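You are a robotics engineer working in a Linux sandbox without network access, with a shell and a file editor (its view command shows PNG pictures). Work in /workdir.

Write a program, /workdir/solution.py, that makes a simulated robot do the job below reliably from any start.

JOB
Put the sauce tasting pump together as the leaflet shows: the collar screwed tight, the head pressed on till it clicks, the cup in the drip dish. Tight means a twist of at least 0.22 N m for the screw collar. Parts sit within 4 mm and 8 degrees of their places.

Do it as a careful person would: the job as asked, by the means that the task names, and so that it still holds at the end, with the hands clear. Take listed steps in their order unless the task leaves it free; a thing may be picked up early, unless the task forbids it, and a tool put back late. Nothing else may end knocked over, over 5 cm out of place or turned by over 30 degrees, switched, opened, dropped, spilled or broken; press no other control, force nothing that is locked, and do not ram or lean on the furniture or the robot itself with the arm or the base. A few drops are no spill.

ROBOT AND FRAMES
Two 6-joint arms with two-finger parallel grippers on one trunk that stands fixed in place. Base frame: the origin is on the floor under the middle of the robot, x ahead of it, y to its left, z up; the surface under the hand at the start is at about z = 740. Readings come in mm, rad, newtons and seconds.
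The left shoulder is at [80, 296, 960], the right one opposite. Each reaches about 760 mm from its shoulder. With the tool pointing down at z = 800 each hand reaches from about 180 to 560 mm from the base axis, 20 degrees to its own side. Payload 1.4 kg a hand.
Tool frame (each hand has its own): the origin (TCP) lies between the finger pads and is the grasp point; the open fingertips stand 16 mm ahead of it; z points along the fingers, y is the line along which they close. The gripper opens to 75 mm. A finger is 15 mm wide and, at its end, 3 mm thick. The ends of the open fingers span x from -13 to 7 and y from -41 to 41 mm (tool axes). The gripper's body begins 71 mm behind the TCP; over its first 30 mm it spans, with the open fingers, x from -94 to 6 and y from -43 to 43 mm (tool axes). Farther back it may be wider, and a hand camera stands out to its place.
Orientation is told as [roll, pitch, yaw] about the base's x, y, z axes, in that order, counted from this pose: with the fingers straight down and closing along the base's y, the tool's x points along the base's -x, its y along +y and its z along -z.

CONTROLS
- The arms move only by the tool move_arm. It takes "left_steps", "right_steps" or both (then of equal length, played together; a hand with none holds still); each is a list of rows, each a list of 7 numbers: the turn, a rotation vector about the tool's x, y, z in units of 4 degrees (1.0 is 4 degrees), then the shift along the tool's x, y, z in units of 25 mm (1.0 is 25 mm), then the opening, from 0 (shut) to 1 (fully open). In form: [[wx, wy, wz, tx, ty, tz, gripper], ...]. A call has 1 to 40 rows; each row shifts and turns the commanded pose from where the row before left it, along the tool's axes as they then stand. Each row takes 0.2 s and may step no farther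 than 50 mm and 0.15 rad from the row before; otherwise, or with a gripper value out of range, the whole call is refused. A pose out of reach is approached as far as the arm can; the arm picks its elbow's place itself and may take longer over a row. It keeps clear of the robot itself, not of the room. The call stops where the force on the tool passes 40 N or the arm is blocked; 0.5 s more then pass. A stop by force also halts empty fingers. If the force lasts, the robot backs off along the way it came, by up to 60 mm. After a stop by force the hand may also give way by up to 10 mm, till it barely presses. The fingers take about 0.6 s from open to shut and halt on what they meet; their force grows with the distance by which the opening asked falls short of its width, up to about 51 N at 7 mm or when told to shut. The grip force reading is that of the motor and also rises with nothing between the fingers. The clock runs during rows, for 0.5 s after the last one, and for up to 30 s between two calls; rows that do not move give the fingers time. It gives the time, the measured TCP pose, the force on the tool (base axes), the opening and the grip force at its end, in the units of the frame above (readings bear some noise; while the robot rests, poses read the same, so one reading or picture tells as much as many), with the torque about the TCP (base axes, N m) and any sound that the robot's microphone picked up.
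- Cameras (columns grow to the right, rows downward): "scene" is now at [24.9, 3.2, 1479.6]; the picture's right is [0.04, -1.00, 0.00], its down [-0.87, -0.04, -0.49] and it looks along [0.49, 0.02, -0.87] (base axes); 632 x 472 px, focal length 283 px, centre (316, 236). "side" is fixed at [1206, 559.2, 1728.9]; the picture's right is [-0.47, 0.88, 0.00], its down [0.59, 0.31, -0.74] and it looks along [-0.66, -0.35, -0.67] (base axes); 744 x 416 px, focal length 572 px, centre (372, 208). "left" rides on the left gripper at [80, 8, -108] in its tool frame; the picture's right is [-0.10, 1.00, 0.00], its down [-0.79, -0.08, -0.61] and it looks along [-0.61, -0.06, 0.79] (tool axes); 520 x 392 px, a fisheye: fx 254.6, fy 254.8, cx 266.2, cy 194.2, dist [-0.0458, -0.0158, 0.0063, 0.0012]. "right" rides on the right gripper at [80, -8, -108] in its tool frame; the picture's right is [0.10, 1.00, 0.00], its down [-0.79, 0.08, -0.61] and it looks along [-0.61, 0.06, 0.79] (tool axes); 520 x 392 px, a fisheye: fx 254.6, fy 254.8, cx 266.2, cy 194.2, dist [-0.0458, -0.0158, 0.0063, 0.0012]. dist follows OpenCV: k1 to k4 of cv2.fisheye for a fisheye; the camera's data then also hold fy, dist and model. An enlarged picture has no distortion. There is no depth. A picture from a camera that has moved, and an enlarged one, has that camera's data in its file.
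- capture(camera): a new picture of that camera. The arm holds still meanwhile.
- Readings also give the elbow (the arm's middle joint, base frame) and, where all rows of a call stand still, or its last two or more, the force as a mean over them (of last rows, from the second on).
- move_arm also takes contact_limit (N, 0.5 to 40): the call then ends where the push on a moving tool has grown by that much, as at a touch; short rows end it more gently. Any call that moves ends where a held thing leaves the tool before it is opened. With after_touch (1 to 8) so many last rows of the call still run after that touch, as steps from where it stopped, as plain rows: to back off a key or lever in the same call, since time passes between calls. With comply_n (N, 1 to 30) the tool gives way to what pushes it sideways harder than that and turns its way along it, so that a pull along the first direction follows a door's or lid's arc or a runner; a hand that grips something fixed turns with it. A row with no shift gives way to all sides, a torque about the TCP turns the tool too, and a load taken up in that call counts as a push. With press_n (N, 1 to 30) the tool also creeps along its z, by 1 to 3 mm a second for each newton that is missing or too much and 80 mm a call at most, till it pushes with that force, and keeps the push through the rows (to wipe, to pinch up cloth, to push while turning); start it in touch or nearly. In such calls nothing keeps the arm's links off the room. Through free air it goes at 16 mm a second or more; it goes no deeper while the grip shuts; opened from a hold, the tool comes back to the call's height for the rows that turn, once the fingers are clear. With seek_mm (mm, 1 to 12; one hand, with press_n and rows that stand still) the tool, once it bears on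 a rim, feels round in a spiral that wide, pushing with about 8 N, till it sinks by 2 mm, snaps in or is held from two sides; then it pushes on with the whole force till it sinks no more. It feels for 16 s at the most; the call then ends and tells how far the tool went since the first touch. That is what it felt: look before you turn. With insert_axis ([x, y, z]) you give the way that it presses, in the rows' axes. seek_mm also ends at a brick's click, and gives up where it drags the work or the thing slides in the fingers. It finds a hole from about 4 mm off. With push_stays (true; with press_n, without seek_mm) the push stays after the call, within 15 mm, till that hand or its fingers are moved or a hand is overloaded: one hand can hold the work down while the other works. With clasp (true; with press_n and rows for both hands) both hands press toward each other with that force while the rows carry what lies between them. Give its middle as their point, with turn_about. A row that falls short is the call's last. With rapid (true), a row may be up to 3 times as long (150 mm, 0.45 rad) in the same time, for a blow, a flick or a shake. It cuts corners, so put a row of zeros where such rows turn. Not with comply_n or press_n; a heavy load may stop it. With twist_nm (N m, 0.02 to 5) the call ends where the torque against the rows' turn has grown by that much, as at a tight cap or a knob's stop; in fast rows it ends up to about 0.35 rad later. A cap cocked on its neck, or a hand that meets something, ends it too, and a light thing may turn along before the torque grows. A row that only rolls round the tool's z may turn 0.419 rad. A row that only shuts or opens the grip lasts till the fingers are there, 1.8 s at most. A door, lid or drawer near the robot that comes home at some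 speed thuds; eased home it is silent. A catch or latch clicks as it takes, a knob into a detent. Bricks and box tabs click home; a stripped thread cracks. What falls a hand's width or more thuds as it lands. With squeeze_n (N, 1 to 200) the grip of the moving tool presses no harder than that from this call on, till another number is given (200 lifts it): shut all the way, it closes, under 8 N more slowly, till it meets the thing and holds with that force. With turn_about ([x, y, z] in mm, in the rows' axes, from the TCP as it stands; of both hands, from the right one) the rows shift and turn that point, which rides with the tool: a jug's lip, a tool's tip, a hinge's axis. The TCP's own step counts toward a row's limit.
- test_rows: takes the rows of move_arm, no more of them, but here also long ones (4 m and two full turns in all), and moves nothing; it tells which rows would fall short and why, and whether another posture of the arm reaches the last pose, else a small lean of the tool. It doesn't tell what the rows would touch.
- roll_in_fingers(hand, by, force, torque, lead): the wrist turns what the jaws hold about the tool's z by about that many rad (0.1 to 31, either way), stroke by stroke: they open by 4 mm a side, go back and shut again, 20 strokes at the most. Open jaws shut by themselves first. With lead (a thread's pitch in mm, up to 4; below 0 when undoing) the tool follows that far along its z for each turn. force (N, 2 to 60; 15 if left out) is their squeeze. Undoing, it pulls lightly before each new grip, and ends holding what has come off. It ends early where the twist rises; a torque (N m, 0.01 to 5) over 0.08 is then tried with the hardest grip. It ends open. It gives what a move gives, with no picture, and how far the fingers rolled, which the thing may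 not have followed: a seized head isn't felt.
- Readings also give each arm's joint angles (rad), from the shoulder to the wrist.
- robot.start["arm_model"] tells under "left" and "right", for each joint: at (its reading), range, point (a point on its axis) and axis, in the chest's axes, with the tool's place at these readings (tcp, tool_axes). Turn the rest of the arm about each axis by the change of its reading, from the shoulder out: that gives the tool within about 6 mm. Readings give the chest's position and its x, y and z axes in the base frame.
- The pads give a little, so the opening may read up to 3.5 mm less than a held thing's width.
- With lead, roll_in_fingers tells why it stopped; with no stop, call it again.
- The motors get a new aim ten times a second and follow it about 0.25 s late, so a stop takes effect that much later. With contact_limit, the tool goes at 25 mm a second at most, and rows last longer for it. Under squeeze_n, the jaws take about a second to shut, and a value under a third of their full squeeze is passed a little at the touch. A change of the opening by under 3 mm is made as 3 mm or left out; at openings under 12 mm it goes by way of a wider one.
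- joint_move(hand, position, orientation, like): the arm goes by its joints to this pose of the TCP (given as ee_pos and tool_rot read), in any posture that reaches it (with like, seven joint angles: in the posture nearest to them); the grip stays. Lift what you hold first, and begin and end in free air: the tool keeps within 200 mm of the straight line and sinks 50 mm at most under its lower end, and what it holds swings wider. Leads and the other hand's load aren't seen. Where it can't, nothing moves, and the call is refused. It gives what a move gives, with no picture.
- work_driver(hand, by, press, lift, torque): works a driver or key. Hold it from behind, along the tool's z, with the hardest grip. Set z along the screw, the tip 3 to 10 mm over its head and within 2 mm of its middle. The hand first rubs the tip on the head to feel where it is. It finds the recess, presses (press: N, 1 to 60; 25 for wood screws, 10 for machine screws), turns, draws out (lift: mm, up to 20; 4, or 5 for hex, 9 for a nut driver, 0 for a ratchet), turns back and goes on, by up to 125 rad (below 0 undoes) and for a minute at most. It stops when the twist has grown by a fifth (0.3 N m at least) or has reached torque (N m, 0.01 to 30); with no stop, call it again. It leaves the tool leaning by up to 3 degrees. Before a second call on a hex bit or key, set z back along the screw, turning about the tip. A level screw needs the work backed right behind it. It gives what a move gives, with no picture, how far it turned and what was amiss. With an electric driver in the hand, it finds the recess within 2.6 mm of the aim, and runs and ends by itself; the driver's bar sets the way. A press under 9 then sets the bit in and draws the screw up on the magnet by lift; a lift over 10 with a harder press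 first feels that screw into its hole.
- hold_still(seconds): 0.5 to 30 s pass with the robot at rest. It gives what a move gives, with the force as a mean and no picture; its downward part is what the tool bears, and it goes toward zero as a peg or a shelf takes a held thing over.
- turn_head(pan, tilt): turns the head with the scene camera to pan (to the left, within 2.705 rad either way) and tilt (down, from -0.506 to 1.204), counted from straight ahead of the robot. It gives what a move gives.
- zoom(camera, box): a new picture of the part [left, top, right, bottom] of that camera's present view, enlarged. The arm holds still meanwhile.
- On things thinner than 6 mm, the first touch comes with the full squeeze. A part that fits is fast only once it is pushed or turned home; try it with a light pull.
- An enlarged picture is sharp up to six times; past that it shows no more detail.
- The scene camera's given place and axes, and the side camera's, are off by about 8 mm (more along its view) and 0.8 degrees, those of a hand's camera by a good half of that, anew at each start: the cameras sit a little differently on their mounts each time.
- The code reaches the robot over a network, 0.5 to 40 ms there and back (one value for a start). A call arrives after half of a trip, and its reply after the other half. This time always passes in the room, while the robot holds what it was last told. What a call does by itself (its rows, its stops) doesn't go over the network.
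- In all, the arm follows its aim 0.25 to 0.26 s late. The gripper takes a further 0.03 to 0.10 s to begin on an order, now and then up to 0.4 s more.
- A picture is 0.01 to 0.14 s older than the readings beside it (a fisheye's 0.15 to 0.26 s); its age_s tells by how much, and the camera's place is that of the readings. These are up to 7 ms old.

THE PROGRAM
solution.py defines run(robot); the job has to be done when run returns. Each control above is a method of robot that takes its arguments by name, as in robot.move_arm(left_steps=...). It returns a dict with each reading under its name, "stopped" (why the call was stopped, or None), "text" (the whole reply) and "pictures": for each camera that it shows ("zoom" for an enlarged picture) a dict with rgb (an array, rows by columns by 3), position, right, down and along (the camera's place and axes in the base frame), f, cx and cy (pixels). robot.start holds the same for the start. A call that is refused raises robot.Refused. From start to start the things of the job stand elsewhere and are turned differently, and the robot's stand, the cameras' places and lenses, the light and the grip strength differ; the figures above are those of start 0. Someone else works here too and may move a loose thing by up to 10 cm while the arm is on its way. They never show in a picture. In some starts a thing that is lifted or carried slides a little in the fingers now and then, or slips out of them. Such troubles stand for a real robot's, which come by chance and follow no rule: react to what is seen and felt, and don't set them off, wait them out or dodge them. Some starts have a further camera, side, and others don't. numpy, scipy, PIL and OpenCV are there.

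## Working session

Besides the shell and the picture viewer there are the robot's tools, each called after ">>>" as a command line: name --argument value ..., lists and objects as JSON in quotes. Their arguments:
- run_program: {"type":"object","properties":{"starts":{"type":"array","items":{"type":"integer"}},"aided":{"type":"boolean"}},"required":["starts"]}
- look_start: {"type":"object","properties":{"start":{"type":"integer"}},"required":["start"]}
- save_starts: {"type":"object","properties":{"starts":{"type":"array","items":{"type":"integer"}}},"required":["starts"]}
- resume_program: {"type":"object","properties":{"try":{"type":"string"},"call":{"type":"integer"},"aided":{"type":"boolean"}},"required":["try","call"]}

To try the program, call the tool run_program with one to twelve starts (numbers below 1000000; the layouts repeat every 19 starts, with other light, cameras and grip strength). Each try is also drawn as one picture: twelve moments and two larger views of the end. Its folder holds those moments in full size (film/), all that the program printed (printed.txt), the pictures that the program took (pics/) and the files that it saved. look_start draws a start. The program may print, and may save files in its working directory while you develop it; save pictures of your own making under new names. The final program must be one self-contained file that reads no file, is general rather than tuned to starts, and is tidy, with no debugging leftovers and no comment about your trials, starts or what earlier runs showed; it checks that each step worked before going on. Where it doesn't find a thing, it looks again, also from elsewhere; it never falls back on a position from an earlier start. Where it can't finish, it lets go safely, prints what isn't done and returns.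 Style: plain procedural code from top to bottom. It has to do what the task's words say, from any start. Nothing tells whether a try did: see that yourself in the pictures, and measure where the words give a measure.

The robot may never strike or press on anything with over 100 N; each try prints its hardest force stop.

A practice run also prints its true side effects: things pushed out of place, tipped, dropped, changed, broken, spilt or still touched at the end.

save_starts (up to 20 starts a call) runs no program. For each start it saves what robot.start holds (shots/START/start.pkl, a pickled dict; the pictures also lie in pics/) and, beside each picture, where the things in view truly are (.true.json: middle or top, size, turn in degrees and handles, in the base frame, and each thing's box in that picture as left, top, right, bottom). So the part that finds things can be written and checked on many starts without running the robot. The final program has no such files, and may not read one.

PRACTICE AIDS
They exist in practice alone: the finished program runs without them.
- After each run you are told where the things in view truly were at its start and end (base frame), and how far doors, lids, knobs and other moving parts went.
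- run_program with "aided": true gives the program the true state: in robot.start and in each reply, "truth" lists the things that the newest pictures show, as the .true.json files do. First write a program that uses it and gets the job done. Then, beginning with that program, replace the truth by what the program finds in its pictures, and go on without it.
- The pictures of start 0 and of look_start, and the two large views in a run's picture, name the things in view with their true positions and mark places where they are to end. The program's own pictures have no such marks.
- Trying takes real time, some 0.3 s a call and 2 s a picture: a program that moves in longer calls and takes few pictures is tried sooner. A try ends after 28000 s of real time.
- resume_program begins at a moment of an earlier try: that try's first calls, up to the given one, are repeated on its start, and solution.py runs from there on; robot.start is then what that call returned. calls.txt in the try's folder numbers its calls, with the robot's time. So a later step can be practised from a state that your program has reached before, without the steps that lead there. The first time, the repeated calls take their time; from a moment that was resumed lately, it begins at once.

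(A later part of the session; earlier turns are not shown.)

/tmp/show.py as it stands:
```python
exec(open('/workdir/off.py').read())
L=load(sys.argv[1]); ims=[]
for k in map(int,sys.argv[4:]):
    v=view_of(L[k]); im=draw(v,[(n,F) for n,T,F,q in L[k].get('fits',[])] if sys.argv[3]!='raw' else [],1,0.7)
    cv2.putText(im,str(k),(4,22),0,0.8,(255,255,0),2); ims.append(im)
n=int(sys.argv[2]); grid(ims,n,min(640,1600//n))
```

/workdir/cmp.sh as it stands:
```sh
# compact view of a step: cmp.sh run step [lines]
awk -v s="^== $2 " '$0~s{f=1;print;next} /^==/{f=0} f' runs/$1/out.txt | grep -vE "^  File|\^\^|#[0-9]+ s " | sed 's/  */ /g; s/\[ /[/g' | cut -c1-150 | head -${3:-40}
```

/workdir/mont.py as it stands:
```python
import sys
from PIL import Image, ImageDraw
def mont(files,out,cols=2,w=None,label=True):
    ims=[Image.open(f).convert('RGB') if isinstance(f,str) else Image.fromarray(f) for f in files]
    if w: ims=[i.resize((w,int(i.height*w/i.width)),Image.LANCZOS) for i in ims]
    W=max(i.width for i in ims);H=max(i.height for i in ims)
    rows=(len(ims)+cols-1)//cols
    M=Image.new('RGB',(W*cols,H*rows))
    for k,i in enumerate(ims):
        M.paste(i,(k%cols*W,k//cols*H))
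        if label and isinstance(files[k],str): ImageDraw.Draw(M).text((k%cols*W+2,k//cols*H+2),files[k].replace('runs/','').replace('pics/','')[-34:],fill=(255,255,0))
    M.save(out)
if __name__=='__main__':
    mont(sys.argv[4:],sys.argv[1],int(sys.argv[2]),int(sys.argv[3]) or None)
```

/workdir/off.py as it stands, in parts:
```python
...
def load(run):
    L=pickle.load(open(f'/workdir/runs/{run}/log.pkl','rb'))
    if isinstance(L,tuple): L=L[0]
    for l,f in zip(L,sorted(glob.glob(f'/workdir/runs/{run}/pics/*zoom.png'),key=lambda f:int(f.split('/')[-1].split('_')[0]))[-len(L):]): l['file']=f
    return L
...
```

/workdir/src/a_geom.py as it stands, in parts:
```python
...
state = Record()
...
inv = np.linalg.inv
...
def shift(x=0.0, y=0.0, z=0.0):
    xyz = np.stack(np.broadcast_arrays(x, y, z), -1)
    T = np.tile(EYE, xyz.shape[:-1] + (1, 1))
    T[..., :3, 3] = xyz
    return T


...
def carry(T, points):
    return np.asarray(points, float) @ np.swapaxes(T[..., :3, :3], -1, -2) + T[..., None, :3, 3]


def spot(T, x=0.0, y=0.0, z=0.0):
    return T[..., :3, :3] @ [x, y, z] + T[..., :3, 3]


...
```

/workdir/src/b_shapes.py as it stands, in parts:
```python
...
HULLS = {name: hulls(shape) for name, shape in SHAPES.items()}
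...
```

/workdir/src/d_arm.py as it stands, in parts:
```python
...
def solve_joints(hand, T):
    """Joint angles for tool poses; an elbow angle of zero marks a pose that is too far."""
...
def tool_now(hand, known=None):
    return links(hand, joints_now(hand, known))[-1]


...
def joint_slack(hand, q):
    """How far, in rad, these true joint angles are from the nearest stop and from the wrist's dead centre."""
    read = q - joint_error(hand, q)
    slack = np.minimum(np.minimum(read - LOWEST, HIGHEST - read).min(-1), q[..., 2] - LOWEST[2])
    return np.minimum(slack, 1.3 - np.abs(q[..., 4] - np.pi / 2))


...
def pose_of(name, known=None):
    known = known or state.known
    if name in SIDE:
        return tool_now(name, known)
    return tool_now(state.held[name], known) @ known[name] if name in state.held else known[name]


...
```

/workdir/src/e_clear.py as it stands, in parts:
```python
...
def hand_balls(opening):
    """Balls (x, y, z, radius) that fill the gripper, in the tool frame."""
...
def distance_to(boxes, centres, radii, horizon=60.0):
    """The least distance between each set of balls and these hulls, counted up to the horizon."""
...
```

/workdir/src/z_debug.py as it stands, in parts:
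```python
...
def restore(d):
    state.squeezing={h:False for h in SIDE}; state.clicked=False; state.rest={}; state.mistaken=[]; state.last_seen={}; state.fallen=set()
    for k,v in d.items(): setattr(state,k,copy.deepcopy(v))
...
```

View /workdir/runs/047_start161/film.png

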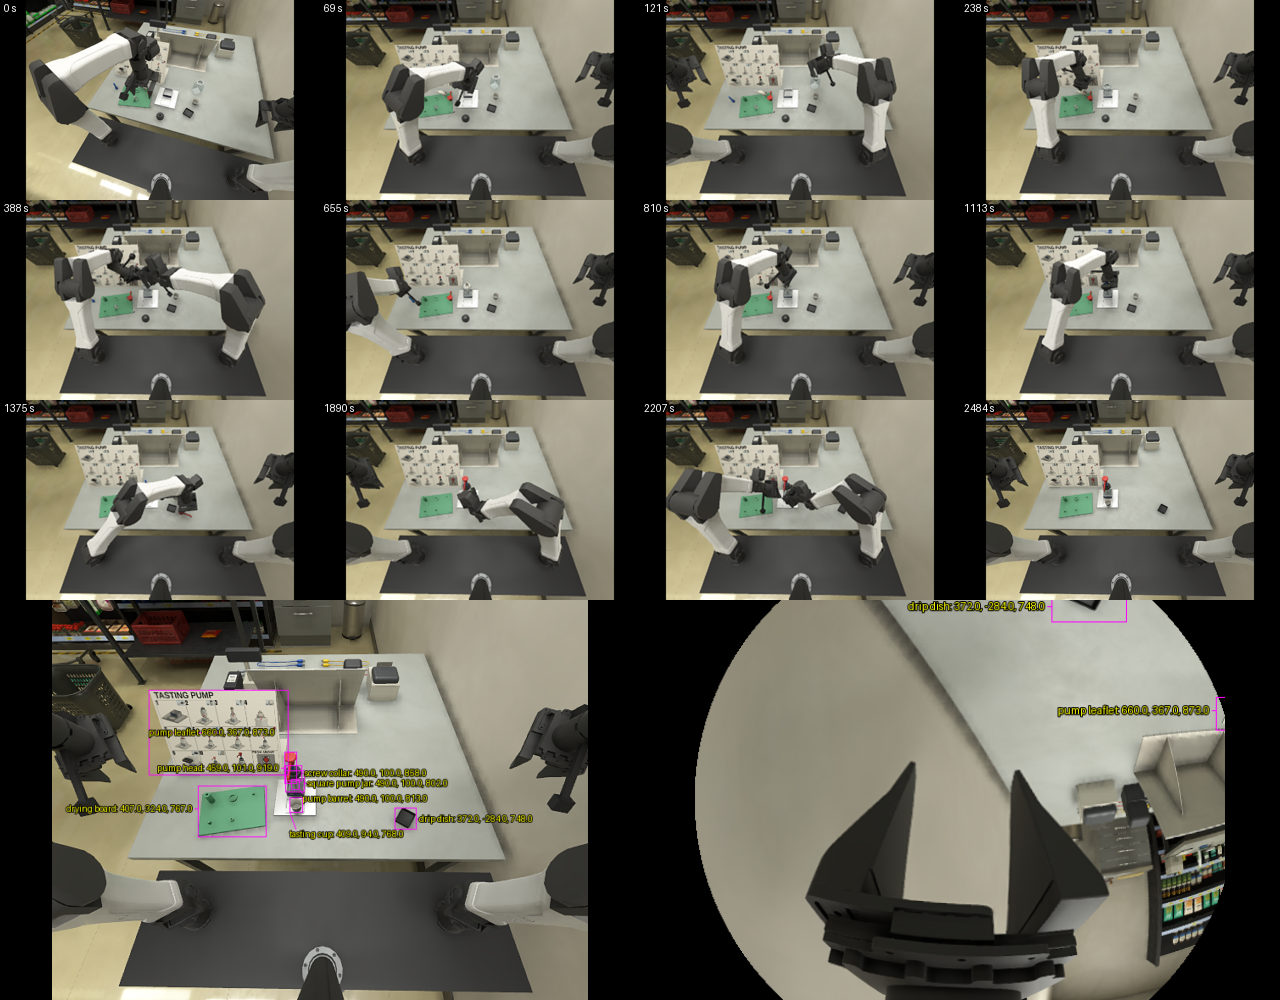

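```bash
cd /workdir; sh cmp.sh 047_start161 13 190 | tail -140 | grep -v "board"; sh cmp.sh 047_start161 15 20
```

```text
 #289 r cup q0.88 sh0.78 s1 d[0.3 -0. 0. ][-1.6 1.3 1.3]
 #290 r cup q0.80 sh0.77 s4 d[-0.1 0.6 0.2][-1.3 1.5 -0. ]
 take: missing 0.1 lag [-0.16 0.25 0.86]
 #291 r cup q0.82 sh0.61 s1 d[0.1 0.1 -1.4][0.6 -0.7 -0. ]
 width 39.1 force 3.4
 grasp off [0.74 0.05 0.43 0.84 -0.65 -0.22]
 #292 r cup q0.71 sh0.94 s1 d[-0.2 -0.4 0.5][3.4 0.9 0.7]
 goal cost 0.05
 !! 1673 move_arm stopped in row 4 (right hand): the held thing left the tool; the commanded pose is now the measured one []
 TROUBLE the right arm was stopped: stopped in row 4 (right hand): the held thing left the tool; the commanded pose is now the measured one
 #296 l stand q0.72 sh0.69 s2 d[-0.1 0.1 -0.2][-0.1 -1.5 -0.3]
 #297 r stand q0.80 sh0.68 s2 d[0.3 -0.4 0.2][0.7 2.4 1.6]
 search round cup 1.21 3 [421.3 86.98 779.27] [0.85 0.11 0.51]
 #297 l cup q0.92 sh1.00 s0 d[0.5 0.3 0.2][-1.3 1.7 1.9]
 #297 r cup q0.72 sh1.00 s2 d[0.1 -0.3 0.3][1.2 -2.1 -3.1]
 plan right False 2.27 37 56.24
 #299 r stand q0.63 sh0.59 s0 d[0.2 -0.1 -0.2][0.4 0.5 0.9]
 #300 r cup q0.64 sh0.96 s1 d[-0.6 0.3 0.2][-0.6 -1.1 0.8]
 #301 r cup q0.71 sh0.86 s3 d[-0.9 0.8 0.5][-2.7 0.9 0.8]
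 #302 r cup q0.72 sh0.84 s1 d[0.1 0. 0.4][-1.4 0.7 0.2]
 take: missing -0.46 lag [-0.14 -1.06 -1.9 ]
 #303 r cup q0.63 sh0.83 s1 d[0. -0.4 0.3][-0.6 0.6 -0.3]
 width 33.3 force 3.4
 grasp off [-0.71 -0.06 0.07 -0.92 3.01 -0.85]
 #304 r cup q0.44 sh0.84 s2 d[3.5 -0.4 -3.5][0.2 -0.7 1. ]
 slide 0.51 0.45 [-0.58 -57.92 -3.71 27.95 -0.14 23.12]
 #304 r cup q0.48 sh0.88 s4 d[4.4 -1.4 -2.9][3.4 0. 1.8]
 goal cost 0.32
 #305 r cup q0.50 sh0.87 s0 d[0.2 -0.3 0.8][0.3 0.5 0.4]
 goal cost 0.34
 #306 r cup q0.47 sh1.00 s4 d[-0.4 -0.4 4.3][-5.1 -3. 3.6]
 gone cup
 search round cup 1.2 3 [380.64 -293.99 772.73] [0.82 0.03 0.57]
 #312 l cup q0.80 sh1.00 s0 d[-1. 0.9 -0.4][0.3 -0.2 0.2]
 #312 r cup q0.76 sh1.00 s1 d[0.7 -0.3 -0.2][-2. -0.3 -1.4]
 plan right True 0.23 44 2.85
 #315 r cup q0.68 sh1.00 s0 d[-0.4 -1.4 -0.7][-0.8 -0.3 0.7]
 #316 r cup q0.59 sh1.00 s2 d[0.8 0.5 0.3][0.1 0.9 -1.7]
 #317 r cup q0.17 sh1.00 s3 d[-0.6 -0.7 -0.9][0.4 0.1 -2.3]
 located cup 0.47 right [378.93 -295.88 758.7 ] [0.98 0. 0.19]
 #319 r cup q0.40 sh1.00 s7 d[3.8 -2.2 -3.9][-2.3 -4.9 -0.8]
 located cup 0.46 right [375.55 -302.52 758. ] [0. 0. -1.]
 #320 r cup q0.25 sh1.00 s1 d[0.2 0.7 -0.1][0.3 0.1 0.3]
 TROUBLE the cup is not where it was
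 search round cup 1.26 3 [381.01 -294.4 771.38] [0.81 0.04 0.58]
 #325 l cup q0.83 sh1.00 s0 d[-1.5 1. -0.6][-0.5 0.6 0.6]
 #325 r cup q0.79 sh1.00 s0 d[0.4 -0.2 -0. ][0. -0.1 -0.9]
 plan right True 0.93 44 2.89
 #328 r cup q0.67 sh1.00 s1 d[-0.1 -1.3 -0.6][-0.9 0.2 1.2]
 #329 r cup q0.53 sh1.00 s1 d[0.7 0.6 0.2][-0.3 -1.1 -0.5]
 #330 r cup q0.48 sh1.00 s2 d[0.7 1. 0.7][0.9 1.1 -1.9]
 take: missing -1.1 lag [-0.29 -0.83 -0.31]
 #331 r cup q0.51 sh1.00 s2 d[0.7 1. 0.8][0.3 1.3 -1.5]
 width 40.0 force 1.6
 grasp off [-0.51 -0.09 -0.47 -1.27 -0.11 -1.75]
 #332 r cup q0.66 sh0.94 s1 d[1.2 0.5 -2.3][-1.2 -0. -1.3]
 goal cost 0.4
 #333 r cup q0.58 sh0.95 s2 d[1.5 0.8 0.3][0.7 0.3 -0.2]
 goal cost 0.86
 #335 r stand q0.59 sh0.60 s2 d[0. -0.4 -0.1][-0.4 1.7 0.8]
 #335 r dish q0.22 sh0.86 s1 d[0.1 0.1 -0. ][-1. 0.6 -0.3]
 #335 l stand q0.62 sh0.55 s1 d[0. 0. 0.4][0.1 -0.8 -0.2]
 #335 l dish q0.17 sh0.80 s1 d[0. -0. -0.1][-1. 0.1 0.1]
 #335 r cup q0.56 sh0.94 s1 d[-1.1 1.2 -0.4][-0.2 0.6 -0.5]
 #335 l cup q0.76 sh0.67 s1 d[1. 0. -1.1][0.1 -0.2 0. ]
 off [0.24 -1.32 1.33 0.11 0.32 0.59]
 #337 r stand q0.58 sh0.56 s2 d[0.1 0.1 0.5][-0.1 1.4 0.2]
 #337 r dish q0.12 sh0.69 s1 d[-0. -0. -0.1][0.6 -1. -0.3]
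 #337 l stand q0.61 sh0.55 s1 d[0. 0. -0.][0.4 -0.4 -0.3]
 #337 l dish q0.17 sh0.78 s1 d[0.2 -0.1 -0.2][-0.4 -0.5 -0.1]
 #337 r cup q0.59 sh0.95 s0 d[-0.3 0.1 -0. ][0.2 0.3 -0.1]
 #337 l cup q0.69 sh0.68 s0 d[0.2 0. -1.2][-0.1 -0.4 -0.1]
 off [0.22 -0.15 1.03 -0.72 0.68 0.1 ]
 #339 r stand q0.59 sh0.58 s2 d[0.1 0. 0.6][0.2 -0.4 -0.1]
 #339 r dish q0.25 sh0.75 s0 d[-0. -0. -0.][0.5 -0.3 -0. ]
 #339 l stand q0.60 sh0.54 s0 d[-0. -0.1 -0.1][0.1 -0.2 -0.2]
 #339 l dish q0.13 sh0.73 s0 d[0. -0. -0.2][-0.5 -0. 0.1]
 #339 r cup q0.64 sh0.95 s0 d[0.1 0.2 0.1][0.5 0.4 -0. ]
 #339 l cup q0.70 sh0.68 s1 d[0.2 -0.1 -0.8][-0.5 -0.6 -0.2]
 off [-0.41 0.14 0.32 -0.49 -0.41 -0.42]
 #341 r stand q0.63 sh0.57 s1 d[0.3 0.2 -0. ][0. 1.2 0.4]
 #341 r dish q0.14 sh0.59 s7 d[0.1 -0.1 0. ][-2.1 -0.3 -0.9]
 #341 l stand q0.58 sh0.54 s1 d[-0. 0.1 -0.1][0.2 -0.5 -0.2]
 #341 l dish q0.19 sh0.74 s0 d[0. 0. 0.][-0.2 -0.6 0.1]
 #341 r cup q0.68 sh0.66 s0 d[-1. 0.1 -0.1][-0.5 -0.9 -0.4]
 #341 l cup q0.71 sh0.67 s1 d[0.1 -0.1 0.1][0.5 0.9 -0.3]
 off [0.98 -0.15 -0.07 -0.05 0.77 0.04]
 #343 r stand q0.61 sh0.57 s1 d[0.2 0.1 0.1][0.3 0.8 -0.1]
 #343 r dish q0.09 sh0.58 s11 d[0. -0.1 -0. ][-2.8 -0.3 -1.3]
 #343 l stand q0.58 sh0.53 s0 d[-0.1 0.1 -0.1][0.1 -0.5 -0.2]
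 #343 l dish q0.18 sh0.73 s0 d[0.1 -0. -0.1][-0.1 -0.6 0.1]
 #343 r cup q0.71 sh0.62 s0 d[0. 0.3 -0.2][-0.3 -0.6 0.1]
 #343 l cup q0.65 sh0.69 s1 d[1.2 -0.4 -0.8][0.2 0.4 0.1]
 off [-1.1 0.19 0.48 0.18 0.02 0.03]
 fit: lag [1.13 -0.01 0.42]
 #345 r stand q0.59 sh0.57 s2 d[0. -0.4 0.1][-0.7 1.2 0.6]
 #345 r dish q0.12 sh0.63 s2 d[0.1 0.1 0. ][0. 0.4 0.6]
 #345 l stand q0.56 sh0.53 s0 d[-0.1 0.1 -0. ][0.4 -0.3 -0.1]
 #345 l dish q0.16 sh0.71 s0 d[0.1 -0.1 -0.1][-0.1 -0.2 -0. ]
 #345 r cup q0.76 sh0.58 s0 d[-0.7 0.3 -0.2][-0.3 -0.7 -0.3]
 #345 l cup q0.78 sh0.52 s0 d[0. -0.4 1.1][0.5 0.8 0.1]
 fit: off [-0.61 0.09 0.48 -0.03 -0.98 -1.27]
 #346 l dish q0.26 sh0.80 s1 d[0.1 -0.1 0.2][0.1 1.9 0. ]
 #346 l cup q0.91 sh0.79 s1 d[0.1 -0.2 0. ][-1.9 2. -1. ]
 #347 r dish q0.53 sh0.52 s20 d[-0.6 0.9 -0.3][-5.9 -6. -7.9]
 #347 r cup q0.79 sh1.00 s22 d[1.2 -0.9 0.3][4.9 0.8 6.8]
 in seat [-0.27 1.17 150.91 3.92 -5.9 3.33]
 TROUBLE the cup does not sit right
 #348 l dish q0.02 sh0.54 s7 d[0. 0.6 0.2][-5.8 -0.3 -2.8]
 #348 l cup q0.77 sh0.83 s11 d[0.5 1.1 0.1][-3.6 1.7 -5.1]
 #349 r dish q0.48 sh0.53 s10 d[-0.4 0.6 -0.1][-4. -4.2 -5.1]
 #349 r cup q0.80 sh1.00 s1 d[-0.2 0. -0.1][0.5 -0.1 0.5]
 in seat [-0.24 0.77 150.87 6.16 -8.05 2.02]
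 #353 l stand q0.81 sh0.69 s2 d[-0.2 -0.1 0. ][0.2 -1. -0.6]
 #354 r stand q0.77 sh0.64 s3 d[-0.1 -0.1 -0.1][0.8 1.3 -0.7]
 search round cup 1.33 3 [422.38 93.23 770.81] [0.02 0.01 1. ]
 #354 l cup q0.92 sh0.94 s1 d[-2.2 0.1 -0.1][-0.2 4.2 0.2]
 #354 r cup q0.85 sh0.72 s2 d[0. 0.2 -0.1][0.6 -2.7 -3.4]
 plan left True 0.27 44 58.65
 #356 l stand q0.70 sh0.52 s2 d[-0.1 -0.1 0.1][1.3 0.4 1.1]
 #357 l cup q0.76 sh0.82 s4 d[1. 0.2 -0.3][-2.5 -1.6 1.8]
 #358 l cup q0.74 sh0.75 s2 d[0.2 -0. 0.1][-1.4 -2.5 0.6]
 #359 l cup q0.88 sh0.72 s3 d[-0.4 0.7 0.3][0. 0.1 -0. ]
 take: missing 0.11 lag [0.54 0.74 0.38]
 #360 l cup q0.88 sh0.57 s1 d[-0.2 0.2 0.1][0.4 0.1 -0.5]
 width 40.0 force 3.4
 grasp off [0.02 0.43 0.15 -1.91 -0.9 -1.75]
 #361 l cup q0.79 sh0.94 s2 d[-1.5 1.3 0.2][3.2 3.7 -0.1]
 goal cost 1.11
 #362 l cup q0.64 sh0.94 s0 d[0.1 0.6 -0.4][0.6 0.1 -0.2]
 goal cost 1.77
 #364 l stand q0.75 sh0.52 s2 d[-0.2 0.1 0.3][-1.2 -1.2 0.6]
 #364 l dish q0.13 sh0.92 s1 d[-0.1 0.1 0.1][0.2 -0.5 0.3]
 #364 r stand q0.66 sh0.50 s3 d[0.4 0.3 -0. ][-0.4 2.3 0.4]
 #364 r dish q0.06 sh0.79 s1 d[0.1 0.2 0.3][-0.8 0.1 0.1]
 #364 l cup q0.66 sh0.94 s0 d[0.2 -2. 0. ][0.7 0.1 0.3]
 #364 r cup q0.65 sh0.68 s2 d[0.2 -0.1 -0.2][-2.2 -0.1 -0.3]
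== 15 the cup in the middle of the dish at call 2111 t 2400
 #379 l dish q0.22 sh0.57 s1 d[-0. 0. 0.1][-1. -1.1 -0.1]
 #379 l cup q0.84 sh0.96 s1 d[0.2 0.2 -0.1][-0.8 -1.9 -0.5]
 #380 r dish q0.55 sh0.63 s3 d[0.1 0.1 0.1][-3.2 -0.9 -1.1]
 #380 r cup q0.77 sh1.00 s1 d[-0.2 0.2 -0. ][-0.2 -0.8 -0.6]
 misplaced cup [0. 0. 0. -2.12 -3.75 0. ]
 #381 l board q0.69 sh0.64 s1 d[0. 0.1 0.1][-1.1 0.6 -0.6]
 #381 l stand q0.76 sh0.57 s2 d[-0.1 -0.1 -0. ][0.1 -1.7 0.4]
 #382 l cup q0.89 sh0.87 s2 d[-0.2 -0.1 -0.1][-2.8 -2.1 -0.8]
 #383 l cup q0.88 sh0.73 s1 d[0. 0. -0.][-0.5 -0.2 -1.6]
 #384 l cup q0.84 sh0.71 s1 d[0.1 0.3 0.2][-0. 0.5 -1.6]
 take: missing -0.82 lag [0.63 3.1 0.26]
 #385 l cup q0.93 sh0.56 s2 d[0.1 0.4 -0.1][-0.4 1.3 -2.2]
 width 38.9 force 4.5
 grasp off [-0.14 0.38 0.42 -0.3 0.79 0.11]
 #386 l cup q0.84 sh0.54 s2 d[-0.3 1.1 0.1][4.5 0.5 0. ]
 #387 l cup q0.85 sh0.53 s0 d[-0. 0.2 -0.1][1.2 0.1 0. ]
 #388 l dish q0.22 sh0.59 s1 d[-0. 0.2 0.1][-2.1 -1.3 -0.5]
 #388 l cup q0.87 sh0.82 s2 d[0. -1.5 0. ][-2.5 4.3 -0.4]
 #389 r dish q0.43 sh0.64 s1 d[-0.1 0.2 -0. ][-2.2 -0.3 -1.1]
```

```bash
cd /workdir; cat off.py; cat src/z_debug.py; sh cmp.sh 047_start162 10 120 | grep -v "#.* [lr] \(board\|stand\)"
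```

```text
import glob,sys,json
for f in sorted(glob.glob('/workdir/src/[a-x]_*.py'))+['/workdir/src/z_debug.py']: exec(compile(open(f).read(),f,'exec'))
sys.path.insert(0,'/workdir')
from mont import mont
def blank():
    state.known={h:ERROR_MEANS.copy() for h in SIDE}; state.held={}; state.doubt=np.zeros((148,148)); state.grip={h:1. for h in SIDE}; state.width={h:75. for h in SIDE}; state.joints={h:PARKED.copy() for h in SIDE}; state.aim={}; state.finder={}; state.fitted=[]; state.failed=[]; state.clicked=False; state.rest={}; state.mistaken=[]; state.last_seen={}; state.fallen=set(); state.tries=0; state.squeezing={h:False for h in SIDE}
def layout(k):
    blank(); t=json.load(open('/workdir/truth19.json'))[str(k)]
    for n,x in t.items():
        if n in NAMES: state.known[NAMES[n]]=truth_pose(x)
    if 'stand' not in state.known: state.known['stand']=shift(*{1:(391,-50),16:(541,0)}[k],740)
    if 'leaflet' not in state.known: state.known['leaflet']=state.known['stand']@shift(75,230)
def load(run):
    L=pickle.load(open(f'/workdir/runs/{run}/log.pkl','rb'))
    if isinstance(L,tuple): L=L[0]
    for l,f in zip(L,sorted(glob.glob(f'/workdir/runs/{run}/pics/*zoom.png'),key=lambda f:int(f.split('/')[-1].split('_')[0]))[-len(L):]): l['file']=f
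    return L
def view_of(l):
    if 'state' in l: restore(l['state'])
    else: state.reply=dict(l['reply'],stopped=None); take_reply(state.reply)
    v=make_view(dict(l['pic'],rgb=cv2.imread(l['file'])[...,::-1].copy()),camera_now(l['camera'])); v.camera=l['camera']; place_blockers(v)
    return v
def truths(L):
    return {NAMES[t['name']]:t for l in L for t in (l['truth'] or []) if t['name'] in NAMES}
def grid(ims,n,w=640,out='/workdir/m.png'):
    ims=[cv2.resize(i,(w,int(w*i.shape[0]/i.shape[1])),interpolation=cv2.INTER_AREA if w<i.shape[1] else cv2.INTER_CUBIC) for i in ims]; h=max(i.shape[0] for i in ims)
    ims=[np.pad(i,((0,h-i.shape[0]),(0,0),(0,0))) for i in ims]
    while len(ims)%n: ims.append(0*ims[0])
    cv2.imwrite(out,np.vstack([np.hstack(ims[i:i+n]) for i in range(0,len(ims),n)])[...,::-1])
def crop(v,items,p,r,S=3):
    im=draw(v,items,S,0.7); u=project(v,p)*S; h=int(r*v.f/norm(p-spot(v.T))*S)
    im=np.pad(im,((h,h),(h,h),(0,0))); u=np.clip(u.astype(int)+h,h,np.array(im.shape[1::-1])-h)
    return im[u[1]-h:u[1]+h,u[0]-h:u[0]+h].copy()
def old_views(run):
    L=load(run); blank(); p=L[0]['pic']; assume('scene',axes(p['position'],p['right'],p['along']),spread(.6,.6,6,8))
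    return L,[view_of(l) for l in L[:11]]
def topmap(c,r=170,S=1.5,extra=()):
    im=np.full((int(2*r*S),int(2*r*S),3),255,np.uint8)
    px=lambda p:np.stack([(c[1]+r-p[...,1])*S,(c[0]+r-p[...,0])*S],-1).astype(np.int32)
    for T,half,corner in obstacles():
        P=carry(T,np.vstack([ring(z,*half[:2],corner,0,0)[::4] for z in(-half[2],half[2])]))
        cv2.polylines(im,[cv2.convexHull(px(P))],True,(int(min(255,(P[:,2].max()-740)*3)),0,0),1)
    for b in extra: cv2.circle(im,tuple(px(b[:3]).tolist()),int(b[3]*S),(0,160,0),1)
    return im
import pickle, time, traceback
np.set_printoptions(precision=2, suppress=True, linewidth=170)
LOG = []
NAMES = {"square pump jar": "jar", "pump barrel": "barrel", "valve ball": "ball", "pump spring": "spring", "pump piston": "piston",
         "screw collar": "collar", "pump head": "head", "drip dish": "dish", "tasting cup": "cup", "pump stand": "stand",
         "drying board": "board", "pump leaflet": "leaflet"}
def truth_pose(t):
    n = NAMES[t["name"]]; c = np.array(t["centre"]); yaw = t["yaw"] * DEG; tilt = t["tilt"] * DEG
    if n == "stand": return shift(c[0], c[1], 740) @ spin("z", yaw + 90 * DEG) @ shift(33)
    if n == "board": return shift(c[0], c[1], 740) @ spin("z", yaw + 90 * DEG)
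    if n == "leaflet": return shift(c[0], c[1], 740) @ spin("z", yaw + 90 * DEG) @ shift(-92)
    if n == "ball": return shift(*c)
    if n == "head": return shift(*c) @ spin("z", yaw - 90 * DEG) @ shift(-28.3, 0, -16)
    if tilt > 0.8: return shift(*c) @ spin("z", yaw - 90 * DEG) @ spin("y", tilt) @ shift(z=-t["size"][2] / 2)
    return shift(*c) @ spin("z", yaw) @ shift(z=-t["size"][2] / 2)
def draw(view, items, scale=1, gamma=0.8):
    im = cv2.resize((255 * (view.rgb / 255.) ** gamma).astype(np.uint8), None, fx=scale, fy=scale, interpolation=cv2.INTER_CUBIC)
    for name, T, *col in items:
        for u in project(view, carry(T, visible_edges(view, name, T)[0])):
            cv2.circle(im, tuple(int(round(((a + .5) * scale - .5) * 16)) for a in u), 13, col[0] if col else (255, 0, 255), -1, cv2.LINE_AA, 4)
    return im
import copy
def snapshot():
    d={k:copy.deepcopy(v) for k,v in vars(state).items() if k not in("robot","reply","lenses","hold")}; d["hold"]=Record(**{**vars(getattr(state,"hold",Record())),"grasps":None})
    d["reply"]={a:b for a,b in state.reply.items() if a not in("pictures","truth")}; d["doubt"]=d["doubt"].astype(np.float64)
    return d
def restore(d):
    state.squeezing={h:False for h in SIDE}; state.clicked=False; state.rest={}; state.mistaken=[]; state.last_seen={}; state.fallen=set()
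    for k,v in d.items(): setattr(state,k,copy.deepcopy(v))
VERBOSE=True
def report(view,name,T,cov,fit):
    m=motion_between(T,fit.T); m[3:]=spot(fit.T,*MIDDLES.get(name,(0,0,0)))-spot(T,*MIDDLES.get(name,(0,0,0)))
    if LOG: LOG[-1].setdefault("fits",[]).append((name,T,fit.T,fit.quality))
    if VERBOSE: out(f"      #{len(LOG)-1} {view.camera[0]} {name} q{fit.quality:.2f} sh{fit.share:.2f} s{surprise(T,cov,fit.T):.0f} d{np.round(m[:3]/DEG,1)}{np.round(m[3:],1)}")
class Spy:
    def __init__(self, robot): self.r = robot; self.start = robot.start; self.Refused = robot.Refused; self.calls = 0; self.truth = {NAMES[t['name']]: t for t in robot.start.get('truth', []) if t['name'] in NAMES}
    def __getattr__(self, name):
        def f(**k):
            r = getattr(self.r, name)(**k); self.calls += 1
            for t in r.get("truth", []):
                if t["name"] in NAMES: self.truth[NAMES[t["name"]]] = t
            if name == "zoom":
                p = r["pictures"]["zoom"]
                LOG.append(dict(camera=k["camera"], call=self.calls, pic={a: b for a, b in p.items() if a != "rgb"}, truth=r.get("truth"), state=snapshot()))
            elif r.get("stopped") or "out of reach" in r["text"] or "heard" in r["text"]:
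                out("   !!", self.calls, name, r.get("stopped"), [l for l in r["text"].split("\n") if "reach" in l or "heard" in l])
            return r
        return f
MARKS=[]
OUT=[]
def out(*a): OUT.append(" ".join(map(str,a)))
def note(*a):
    if a[0] in("TROUBLE",): print("   ",state.robot.calls if hasattr(state,"robot") else "",*a)
    out("   ",*[round(float(x),2) if isinstance(x,(float,np.floating)) else x for x in a])
def mark(label):
    MARKS.append(dict(label=label,call=state.robot.calls,t=state.reply["t"],state=snapshot(),lenses={c:{**l,"rgb":np.zeros(l["rgb"].shape[:2]+(0,))} for c,l in state.lenses.items()},truth=dict(state.robot.truth)))
    out(f"== {label} at call {state.robot.calls} t {state.reply['t']:.0f}")
def resume(robot):
    import glob
    for f in sorted(glob.glob("/workdir/runs/*/marks.pkl"))[::-1]:
        for m in pickle.load(open(f,"rb")):
            if abs(m["t"]-robot.start["t"])<1.5 and norm(np.subtract(m["state"]["reply"]["left_ee_pos"],robot.start["left_ee_pos"]))<1.5 and norm(np.subtract(m["state"]["reply"]["right_ee_pos"],robot.start["right_ee_pos"]))<1.5:
                restore(m["state"]); state.robot=robot; state.lenses=m["lenses"]; robot.calls=m["call"]; robot.truth={**m["truth"],**robot.truth}; take_reply(dict(robot.start,stopped=None))
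                out("resumed",f,m["label"]); return m["label"]
    raise SystemExit(f"no mark for t={robot.start['t']}")
def save():
    open("out.txt","w").write("\n".join(OUT)+"\n"); pickle.dump(LOG, open("log.pkl", "wb")); pickle.dump(MARKS, open("marks.pkl", "wb"))
def against_truth():
    out("   off truth:",{n:np.round(middle_of(n)-spot(truth_pose(t),*MIDDLES[n])).tolist() for n,t in state.robot.truth.items() if n in state.known and n!="leaflet"})
def resume_log(robot, run):
    l=[l for l in pickle.load(open(f"/workdir/runs/{run}/log.pkl","rb")) if l["state"]["reply"]["t"]<=robot.start["t"]+.01][-1]
    restore(l["state"]); state.robot=robot; state.lenses=pickle.load(open("/workdir/runs/018_start0/marks.pkl","rb"))[0]["lenses"]; state.aim={}; take_reply(dict(robot.start,stopped=None))
TRACE=[]
== 10 the head clicked on at call 1238 t 1313
 plan left False 1.58 21 10.13
 #202 l head q0.67 sh0.99 s1 d[1. -0.5 -0.6][0.3 -0.5 0.8]
 #203 l head q0.69 sh1.00 s2 d[0.8 -0.9 0.3][1.3 -0.8 1.5]
 #204 l head q0.68 sh0.99 s1 d[0.4 0. -0.1][-0.1 -0.8 0.7]
 take: missing 7.82 lag [1.31 -1.22 -7.11]
 TROUBLE the fingers do not get down to the head
 plan left False 2.76 21 33.18
 #208 l head q0.78 sh0.99 s0 d[-0.1 -0.1 -0.4][0.2 -0.5 0.8]
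 #209 l head q0.76 sh0.99 s0 d[-0.1 -0.1 -0. ][0.3 -1.2 0.6]
 #210 l head q0.74 sh0.99 s0 d[0.1 -0. 0.1][0.3 0. 0.4]
 take: missing 5.3 lag [0.72 -0.11 -9.14]
 TROUBLE the fingers do not get down to the head
 search round head 1.0 3 [243.4 189.5 759.08] [0.01 -0.95 0.31]
 #215 l head q0.77 sh1.00 s0 d[0.3 0. 1. ][-0.9 -1.3 -0.7]
 #215 r head q0.78 sh1.00 s1 d[-0.5 0.3 -0.7][0.7 0.9 0.7]
 plan right False 3.21 21 28.6
 #218 r head q0.78 sh1.00 s1 d[0.3 0. -0.7][2.3 1. 0.3]
 TROUBLE the fingers have no room at the head
 search round head 1.0 3 [242.44 188.68 759. ] [0.03 -0.95 0.3 ]
 #223 l head q0.77 sh1.00 s0 d[0.4 0.7 0.3][-0.2 -0.4 -0.9]
 #223 r head q0.78 sh1.00 s1 d[-0.5 -0.1 -0.3][0.6 0.8 0.6]
 plan right False 4.26 21 33.2
 #226 r head q0.79 sh0.99 s0 d[-0.1 -0. -0.4][1.3 1.1 0.5]
 TROUBLE the fingers have no room at the head
 search round head 1.0 3 [242.44 188.66 759.02] [0.03 -0.95 0.31]
 #231 l head q0.76 sh1.00 s0 d[-0.2 0.7 0.7][0.1 -0.2 -0.5]
 #231 r head q0.80 sh1.00 s1 d[-0.4 0. -0.6][0.3 0.6 0.7]
 plan right False 3.98 21 45.18
 #234 r head q0.81 sh1.00 s1 d[-0.1 -0.5 -0. ][2. 0.7 0.2]
 #235 r head q0.80 sh0.98 s0 d[0.1 -0.2 0.2][1.1 0.4 1. ]
 #236 r head q0.77 sh0.95 s0 d[0.1 -0.1 -0.3][0.5 0.1 0.6]
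 take: missing 5.55 lag [0.43 -3.59 -9.25]
 TROUBLE the fingers do not get down to the head
 search round head 1.0 3 [242.85 189.47 758.57] [0.02 -0.95 0.31]
 #241 l head q0.76 sh1.00 s0 d[0.4 0.6 0.7][-0.4 -1.2 0.1]
 #241 r head q0.80 sh1.00 s0 d[-0.4 0.1 -0.4][0.2 0.6 0.6]
 plan left False 3.17 21 11.79
 #244 l head q0.72 sh1.00 s0 d[0.1 -0.1 -0.2][-0.6 -0.7 0.3]
 #245 l head q0.70 sh1.00 s1 d[-0.1 -0.3 0.1][0.9 -1.3 0.3]
 #246 l head q0.68 sh1.00 s0 d[0.1 0.1 0. ][0.3 -0.2 0.5]
 take: missing 0.45 lag [-0.29 0.28 0.89]
 #247 l head q0.70 sh1.00 s4 d[0. 0.1 1.1][-0.1 1.1 0.1]
 width 20.8 force 27.7
 grasp off [0.54 0.47 -0.54 2.04 -1.43 1.29]
 #248 l head q0.74 sh0.97 s0 d[1.4 1.5 -0.1][-0.2 0.6 0.6]
 goal cost 0.18
 #249 l head q0.76 sh0.97 s0 d[0.2 -0.2 -0. ][-0.1 -0.1 0.1]
 goal cost 0.19
 #250 l head q0.80 sh1.00 s1 d[-0.1 1.5 -0. ][-1. 0.5 1.5]
 search round head 1.01 3 [330.34 368.1 757.03] [-0.09 -0.94 0.31]
 #255 l head q0.82 sh1.00 s0 d[0. 0.3 1.2][-1.7 0.9 -1.1]
 #255 r head q0.80 sh1.00 s3 d[0.8 0.8 -0.8][2.2 -0.5 -0.1]
 plan left False 1.26 38 48.74
 #258 l head q0.64 sh1.00 s0 d[0.1 -0.2 -0.3][-0.8 -0.5 0.2]
 #259 l head q0.72 sh1.00 s0 d[0. -0.2 0.1][0.7 -1. -0.1]
 #260 l head q0.61 sh1.00 s0 d[-0. 0.1 0.2][-0.9 -1. 0.2]
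 take: missing 0.37 lag [-0.29 0.55 1.05]
 #261 l head q0.63 sh0.97 s0 d[0.2 0.1 0.5][0.1 -0.2 -0.2]
 width 36.5 force 38.4
 grasp off [-0.41 0.04 -0.15 0.63 0.3 -0.08]
 #262 l head q0.79 sh0.98 s2 d[9.2 -3.9 -0.6][1.3 2.1 0.5]
 goal cost 9.74
 TROUBLE the head lies badly in the fingers
 #263 l head q0.76 sh0.97 s0 d[1. -0.7 -0.8][0.5 0.6 0. ]
 goal cost inf
 TROUBLE the head lies badly in the fingers
 #264 l head q0.76 sh0.97 s0 d[0.4 -0.4 0.2][-0.2 -0.3 0.1]
 goal cost inf
 TROUBLE the head lies badly in the fingers
 #265 l head q0.77 sh0.97 s0 d[-0.1 0.1 -0. ][0.2 0.1 -0.1]
 goal cost 0.0
 #266 l head q0.81 sh0.98 s7 d[-10.5 -0.3 -0.4][-0.4 -0.9 2.7]
 goal cost 0.0
 #267 l head q0.81 sh1.00 s1 d[-1.2 -1.8 -0.3][-0.5 -0.8 1.5]
 search round head 1.12 3 [305.98 375.22 758.73] [-0.03 -0.01 1. ]
 #272 l head q0.88 sh1.00 s0 d[-1.1 1.4 1.9][-2. -0.3 -0.1]
 #272 r head q0.76 sh1.00 s4 d[-0.3 0.5 -1.2][2.2 -0.1 0.5]
 plan left True 0.08 38 20.58
 #275 l head q0.84 sh1.00 s1 d[0.2 -0.2 0.4][-2.4 0.4 -0.4]
 #276 l head q0.80 sh1.00 s0 d[0.2 0. 0.1][0. -0.3 -0.6]
 #277 l head q0.80 sh1.00 s1 d[0.1 -0. 0. ][0.3 -1.1 -0.3]
 take: missing -1.72 lag [0.4 0.4 1.29]
 #278 l head q0.81 sh1.00 s0 d[0.1 0.2 0. ][-0.2 0.2 -0.3]
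 width 36.8 force 34.8
 grasp off [0.08 0.24 -0.04 0.67 -0.23 0.42]
 #279 l head q0.79 sh0.99 s0 d[1.4 0.2 0.8][0.3 -0.4 -0.1]
 goal cost 0.05
 #280 l head q0.82 sh0.99 s0 d[0.5 0.1 -0.1][-0. 0.1 0.1]
 goal cost 0.05
 #282 l collar q0.74 sh0.93 s1 d[0. 0. 0.1][0.3 1.8 0.1]
 #282 l piston q0.79 sh0.47 s0 d[-0.1 0.1 -0. ][0.2 -0. 0.2]
 #282 r collar q0.74 sh0.94 s1 d[-0.1 0.2 0. ][-1.4 -0.1 -1.2]
 #282 r piston q0.79 sh0.48 s0 d[-0. -0.2 0. ][-0.2 0.1 -0.4]
 #282 l head q0.79 sh1.00 s0 d[-0.6 0.2 0. ][0. 0.2 0.1]
 #282 r head q0.79 sh0.76 s3 d[-0.1 -0.4 0.3][0.2 -1.6 -1.7]
 off [0.7 0.13 -0.3 -0.02 2.32 1.28]
 #284 l collar q0.75 sh0.94 s1 d[0.1 0.1 0. ][0.5 0.9 -0.3]
 #284 l piston q0.80 sh0.39 s0 d[-0. 0. 0.][0.3 0.2 -0.1]
 #284 r collar q0.75 sh0.94 s0 d[-0. 0. 0.][-0.1 -0. -0.1]
```

```bash
cd /workdir; for s in 10 29 48 67 86 105 124 143 162; do for d in runs/*_start$s; do [ -f $d/out.txt ] && echo "$d: $(awk '/^== 10 /{f=1;next} /^==/{f=0} f' $d/out.txt | grep -E 'TROUBLE|plan|take' | sed 's/  */ /g; s/TROUBLE the//; s/lag.*//' | tr '\n' '|' | cut -c1-600)"; done; done; python /tmp/show.py 047_start162 3 fit 202 203 204 209 210 236 245 246 247
```

```text
runs/028_start10: 
runs/036_start67: 
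runs/037_start86: 
runs/038_start105: 
runs/039_start105:  plan left False 1.65 21 8.51| take: missing 0.08 |  left arm was stopped: stopped in row 8 (left hand): the held thing left the tool; the commanded pose is now the measured one| TROUBLE no hand can get at the head| plan left True 0.69 38 23.58|  head is not where it was| TROUBLE no hand can get at the head| plan left True 0.98 38 11.67| take: missing -0.49 |  fingers missed the head| plan left True 1.28 38 23.83|  head is not where it was| TROUBLE no hand can get at the head| plan left False 0.35 38 51.98|  head is not where it was| plan right False 0.22 38 26.59|  head is not where it was| T
runs/045_start105:  plan left False 2.7 21 29.48| take: missing 5.46 |  fingers do not get down to the head| plan left False 2.22 21 11.2| take: missing 8.07 |  fingers do not get down to the head| plan right False 3.21 21 48.49| take: missing 3.91 | plan right False 0.91 38 27.64| take: missing -0.91 | plan right True 0.14 38 22.2| take: missing -0.38 |
runs/039_start124:  plan left False 3.07 21 31.22| take: missing 6.96 |  fingers do not get down to the head| plan right False 2.99 21 49.73| take: missing 2.99 | plan right False 1.46 38 15.84| take: missing 0.08 | plan right True 0.21 38 16.09| take: missing -0.46 |
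runs/047_start162:  plan left False 1.58 21 10.13| take: missing 7.82 |  fingers do not get down to the head| plan left False 2.76 21 33.18| take: missing 5.3 |  fingers do not get down to the head| plan right False 3.21 21 28.6|  fingers have no room at the head| plan right False 4.26 21 33.2|  fingers have no room at the head| plan right False 3.98 21 45.18| take: missing 5.55 |  fingers do not get down to the head| plan left False 3.17 21 11.79| take: missing 0.45 | plan left False 1.26 38 48.74| take: missing 0.37 |  head lies badly in the fingers|  head lies badly in the fingers|  head lies badly in the fin
```

View /workdir/m.png

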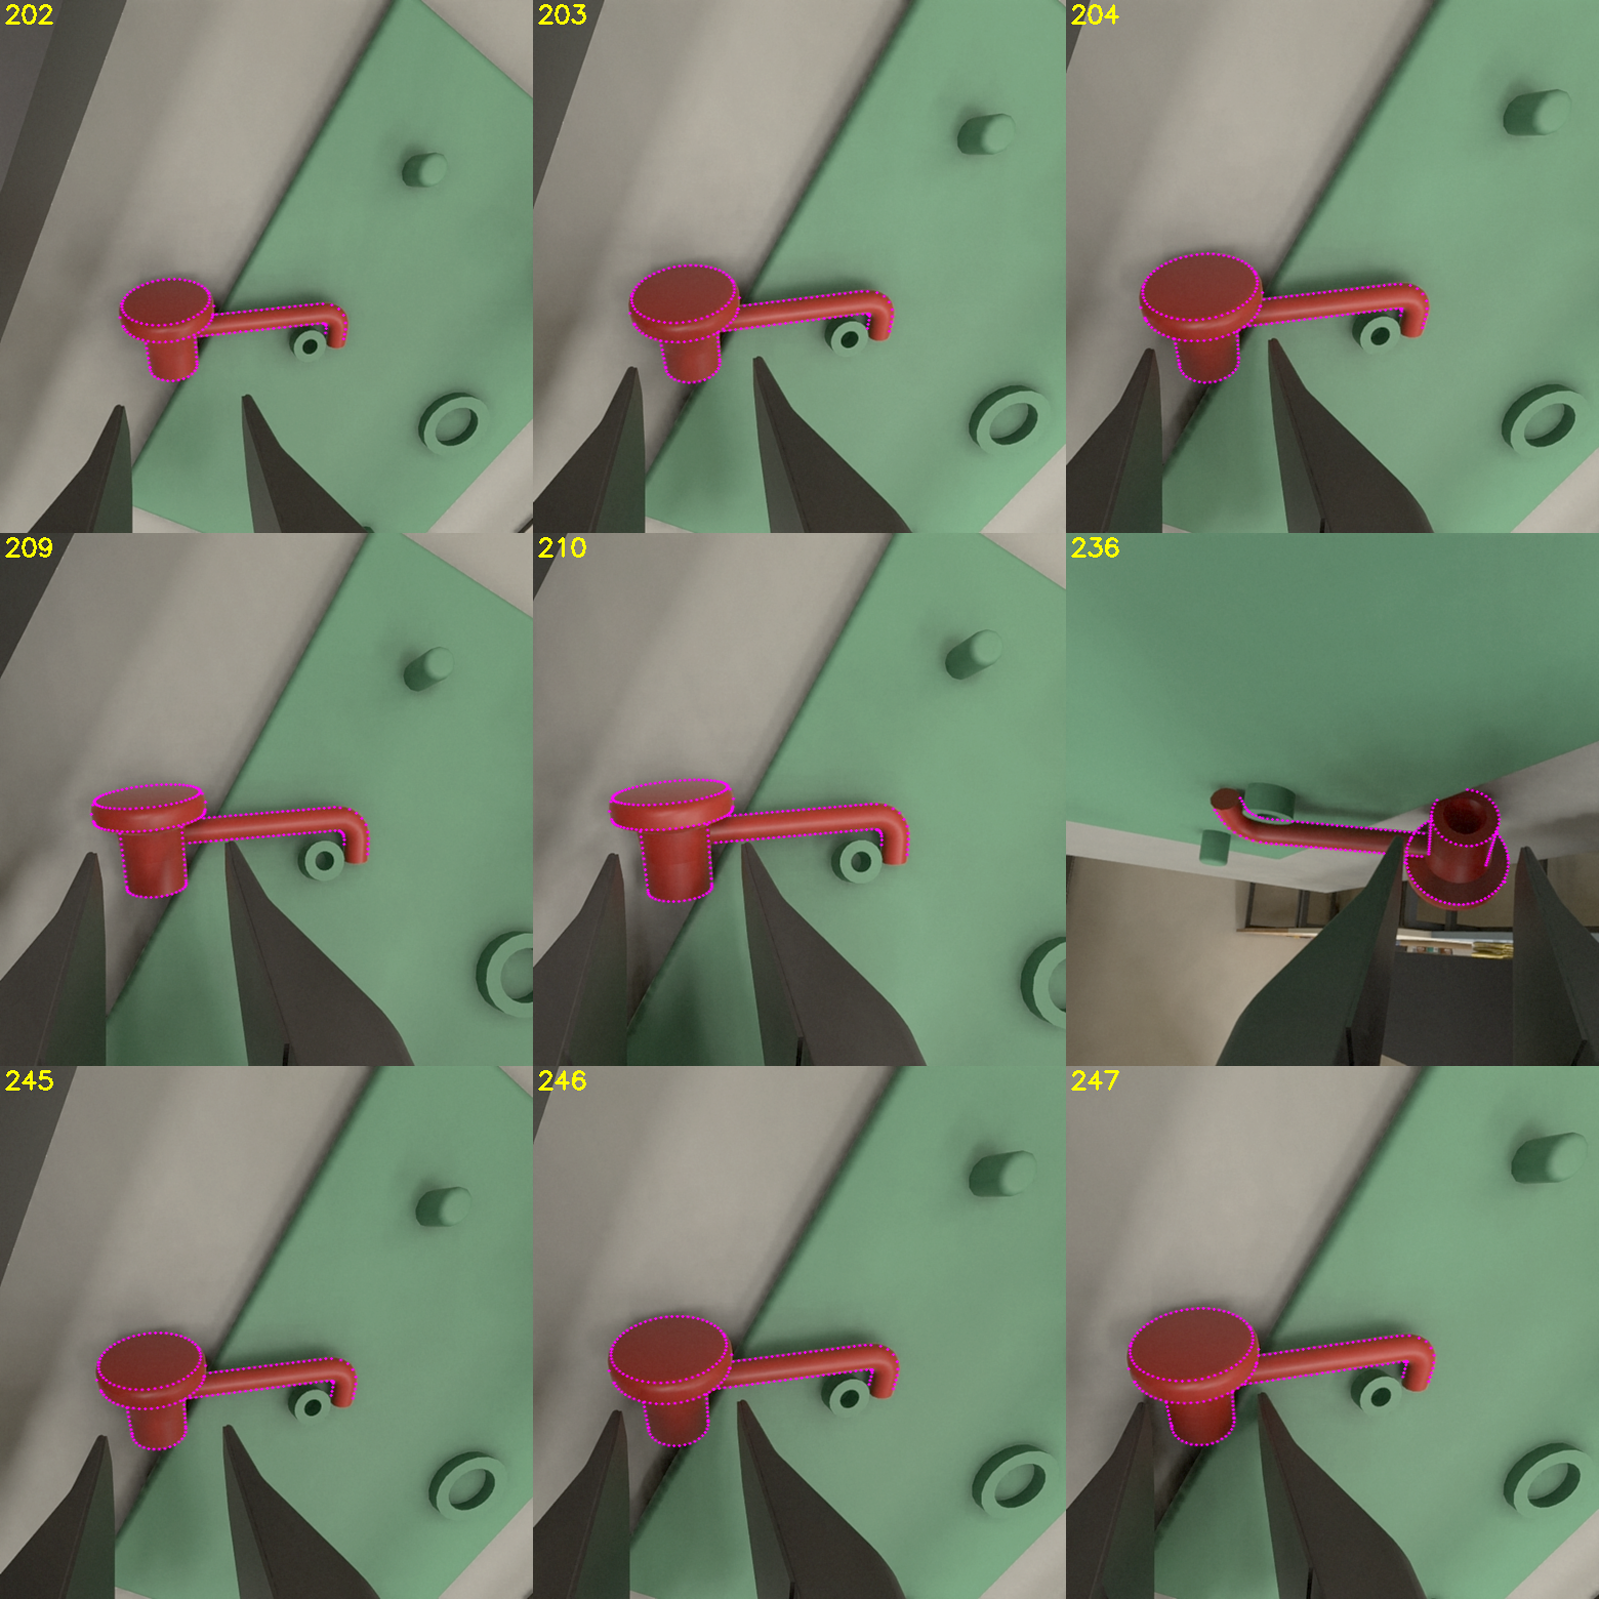

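```bash
cd /workdir; cat > /tmp/q.py <<'E'
exec(open('/workdir/off.py').read())
L=load('047_start162')
for i in (204,210,236,246):
    restore(L[i]['state']); n,h,T=state.failed[-1]
    P=pose_of('head'); g=inv(P)@T
    print(i,h,'pad in head',spot(g,0,0,10.5),'tool z in head',g[:3,2],'tool x',g[:3,0],'y tilt',np.degrees(np.arcsin(T[2,1])),'tip z',[round(spot(T,0,s*20,15.7)[2]-740,1) for s in(1,-1)])
    b=hand_balls(37)
    for nm in ('head','board'):
        boxes=[(pose_of(nm)@p,hf,c) for p,hf,c in HULLS[nm]]
        print('   ',nm,[round(float(distance_to(boxes,carry(shift(z=z)@T,b[:,:3]),b[:,3])),1) for z in (0,4,8,12,20)])
    print('    now',spot(inv(P)@tool_now(h),0,0,10.5), np.degrees(solve_joints(h,T)), joint_slack(h,solve_joints(h,T)))
E
python /tmp/q.py
```

```text
204 left pad in head [-0.27  0.47  6.31] tool z in head [ 0.08  0.98 -0.16] tool x [0.01 0.15 0.99] y tilt 4.600032045929316 tip z [np.float64(12.0), np.float64(8.8)]
    head [1.3, 0.7, 1.0, 3.3, 7.9]
    board [2.6, 6.6, 10.6, 14.6, 22.6]
    now [ -0.27 -13.71   8.47] [ 46.71  26.32 130.14  31.56  96.19 -10.28] 0.7909181493903397
210 left pad in head [0.46 0.77 5.75] tool z in head [0.1  0.96 0.25] tool x [-0.03 -0.25  0.97] y tilt 6.254259185810649 tip z [np.float64(13.4), np.float64(9.1)]
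    head [0.9, 0.3, 2.1, 5.1, 7.3]
    board [2.0, 6.0, 10.0, 14.0, 22.0]
    now [  0.25 -13.56   9.73] [ 48.87  48.17 105.57  58.01 100.18  -4.45] 0.501088709842014
236 right pad in head [-2.53  0.41  4.85] tool z in head [-0.02  0.89  0.46] tool x [-0.01  0.46 -0.89] y tilt 0.3253034694663882 tip z [np.float64(11.6), np.float64(11.4)]
    head [1.5, 0.9, 1.9, 4.6, 8.5]
    board [-2.1, 1.9, 5.9, 9.9, 17.9]
    now [  0.59 -13.59   8.04] [ 60.39  48.24  94.03  14.05  50.32 -55.06] 0.6074682613433895
246 left pad in head [0.97 0.5  6.1 ] tool z in head [ 0.1   0.98 -0.14] tool x [0.01 0.14 0.99] y tilt 6.516844754710706 tip z [np.float64(12.6), np.float64(8.1)]
    head [1.6, 0.8, 1.3, 3.7, 7.4]
    board [2.2, 6.2, 10.2, 14.2, 22.2]
    now [  0.14 -13.53   9.34] [ 47.98  26.86 129.84  31.91  98.08  -9.13] 0.7969585808242554
```

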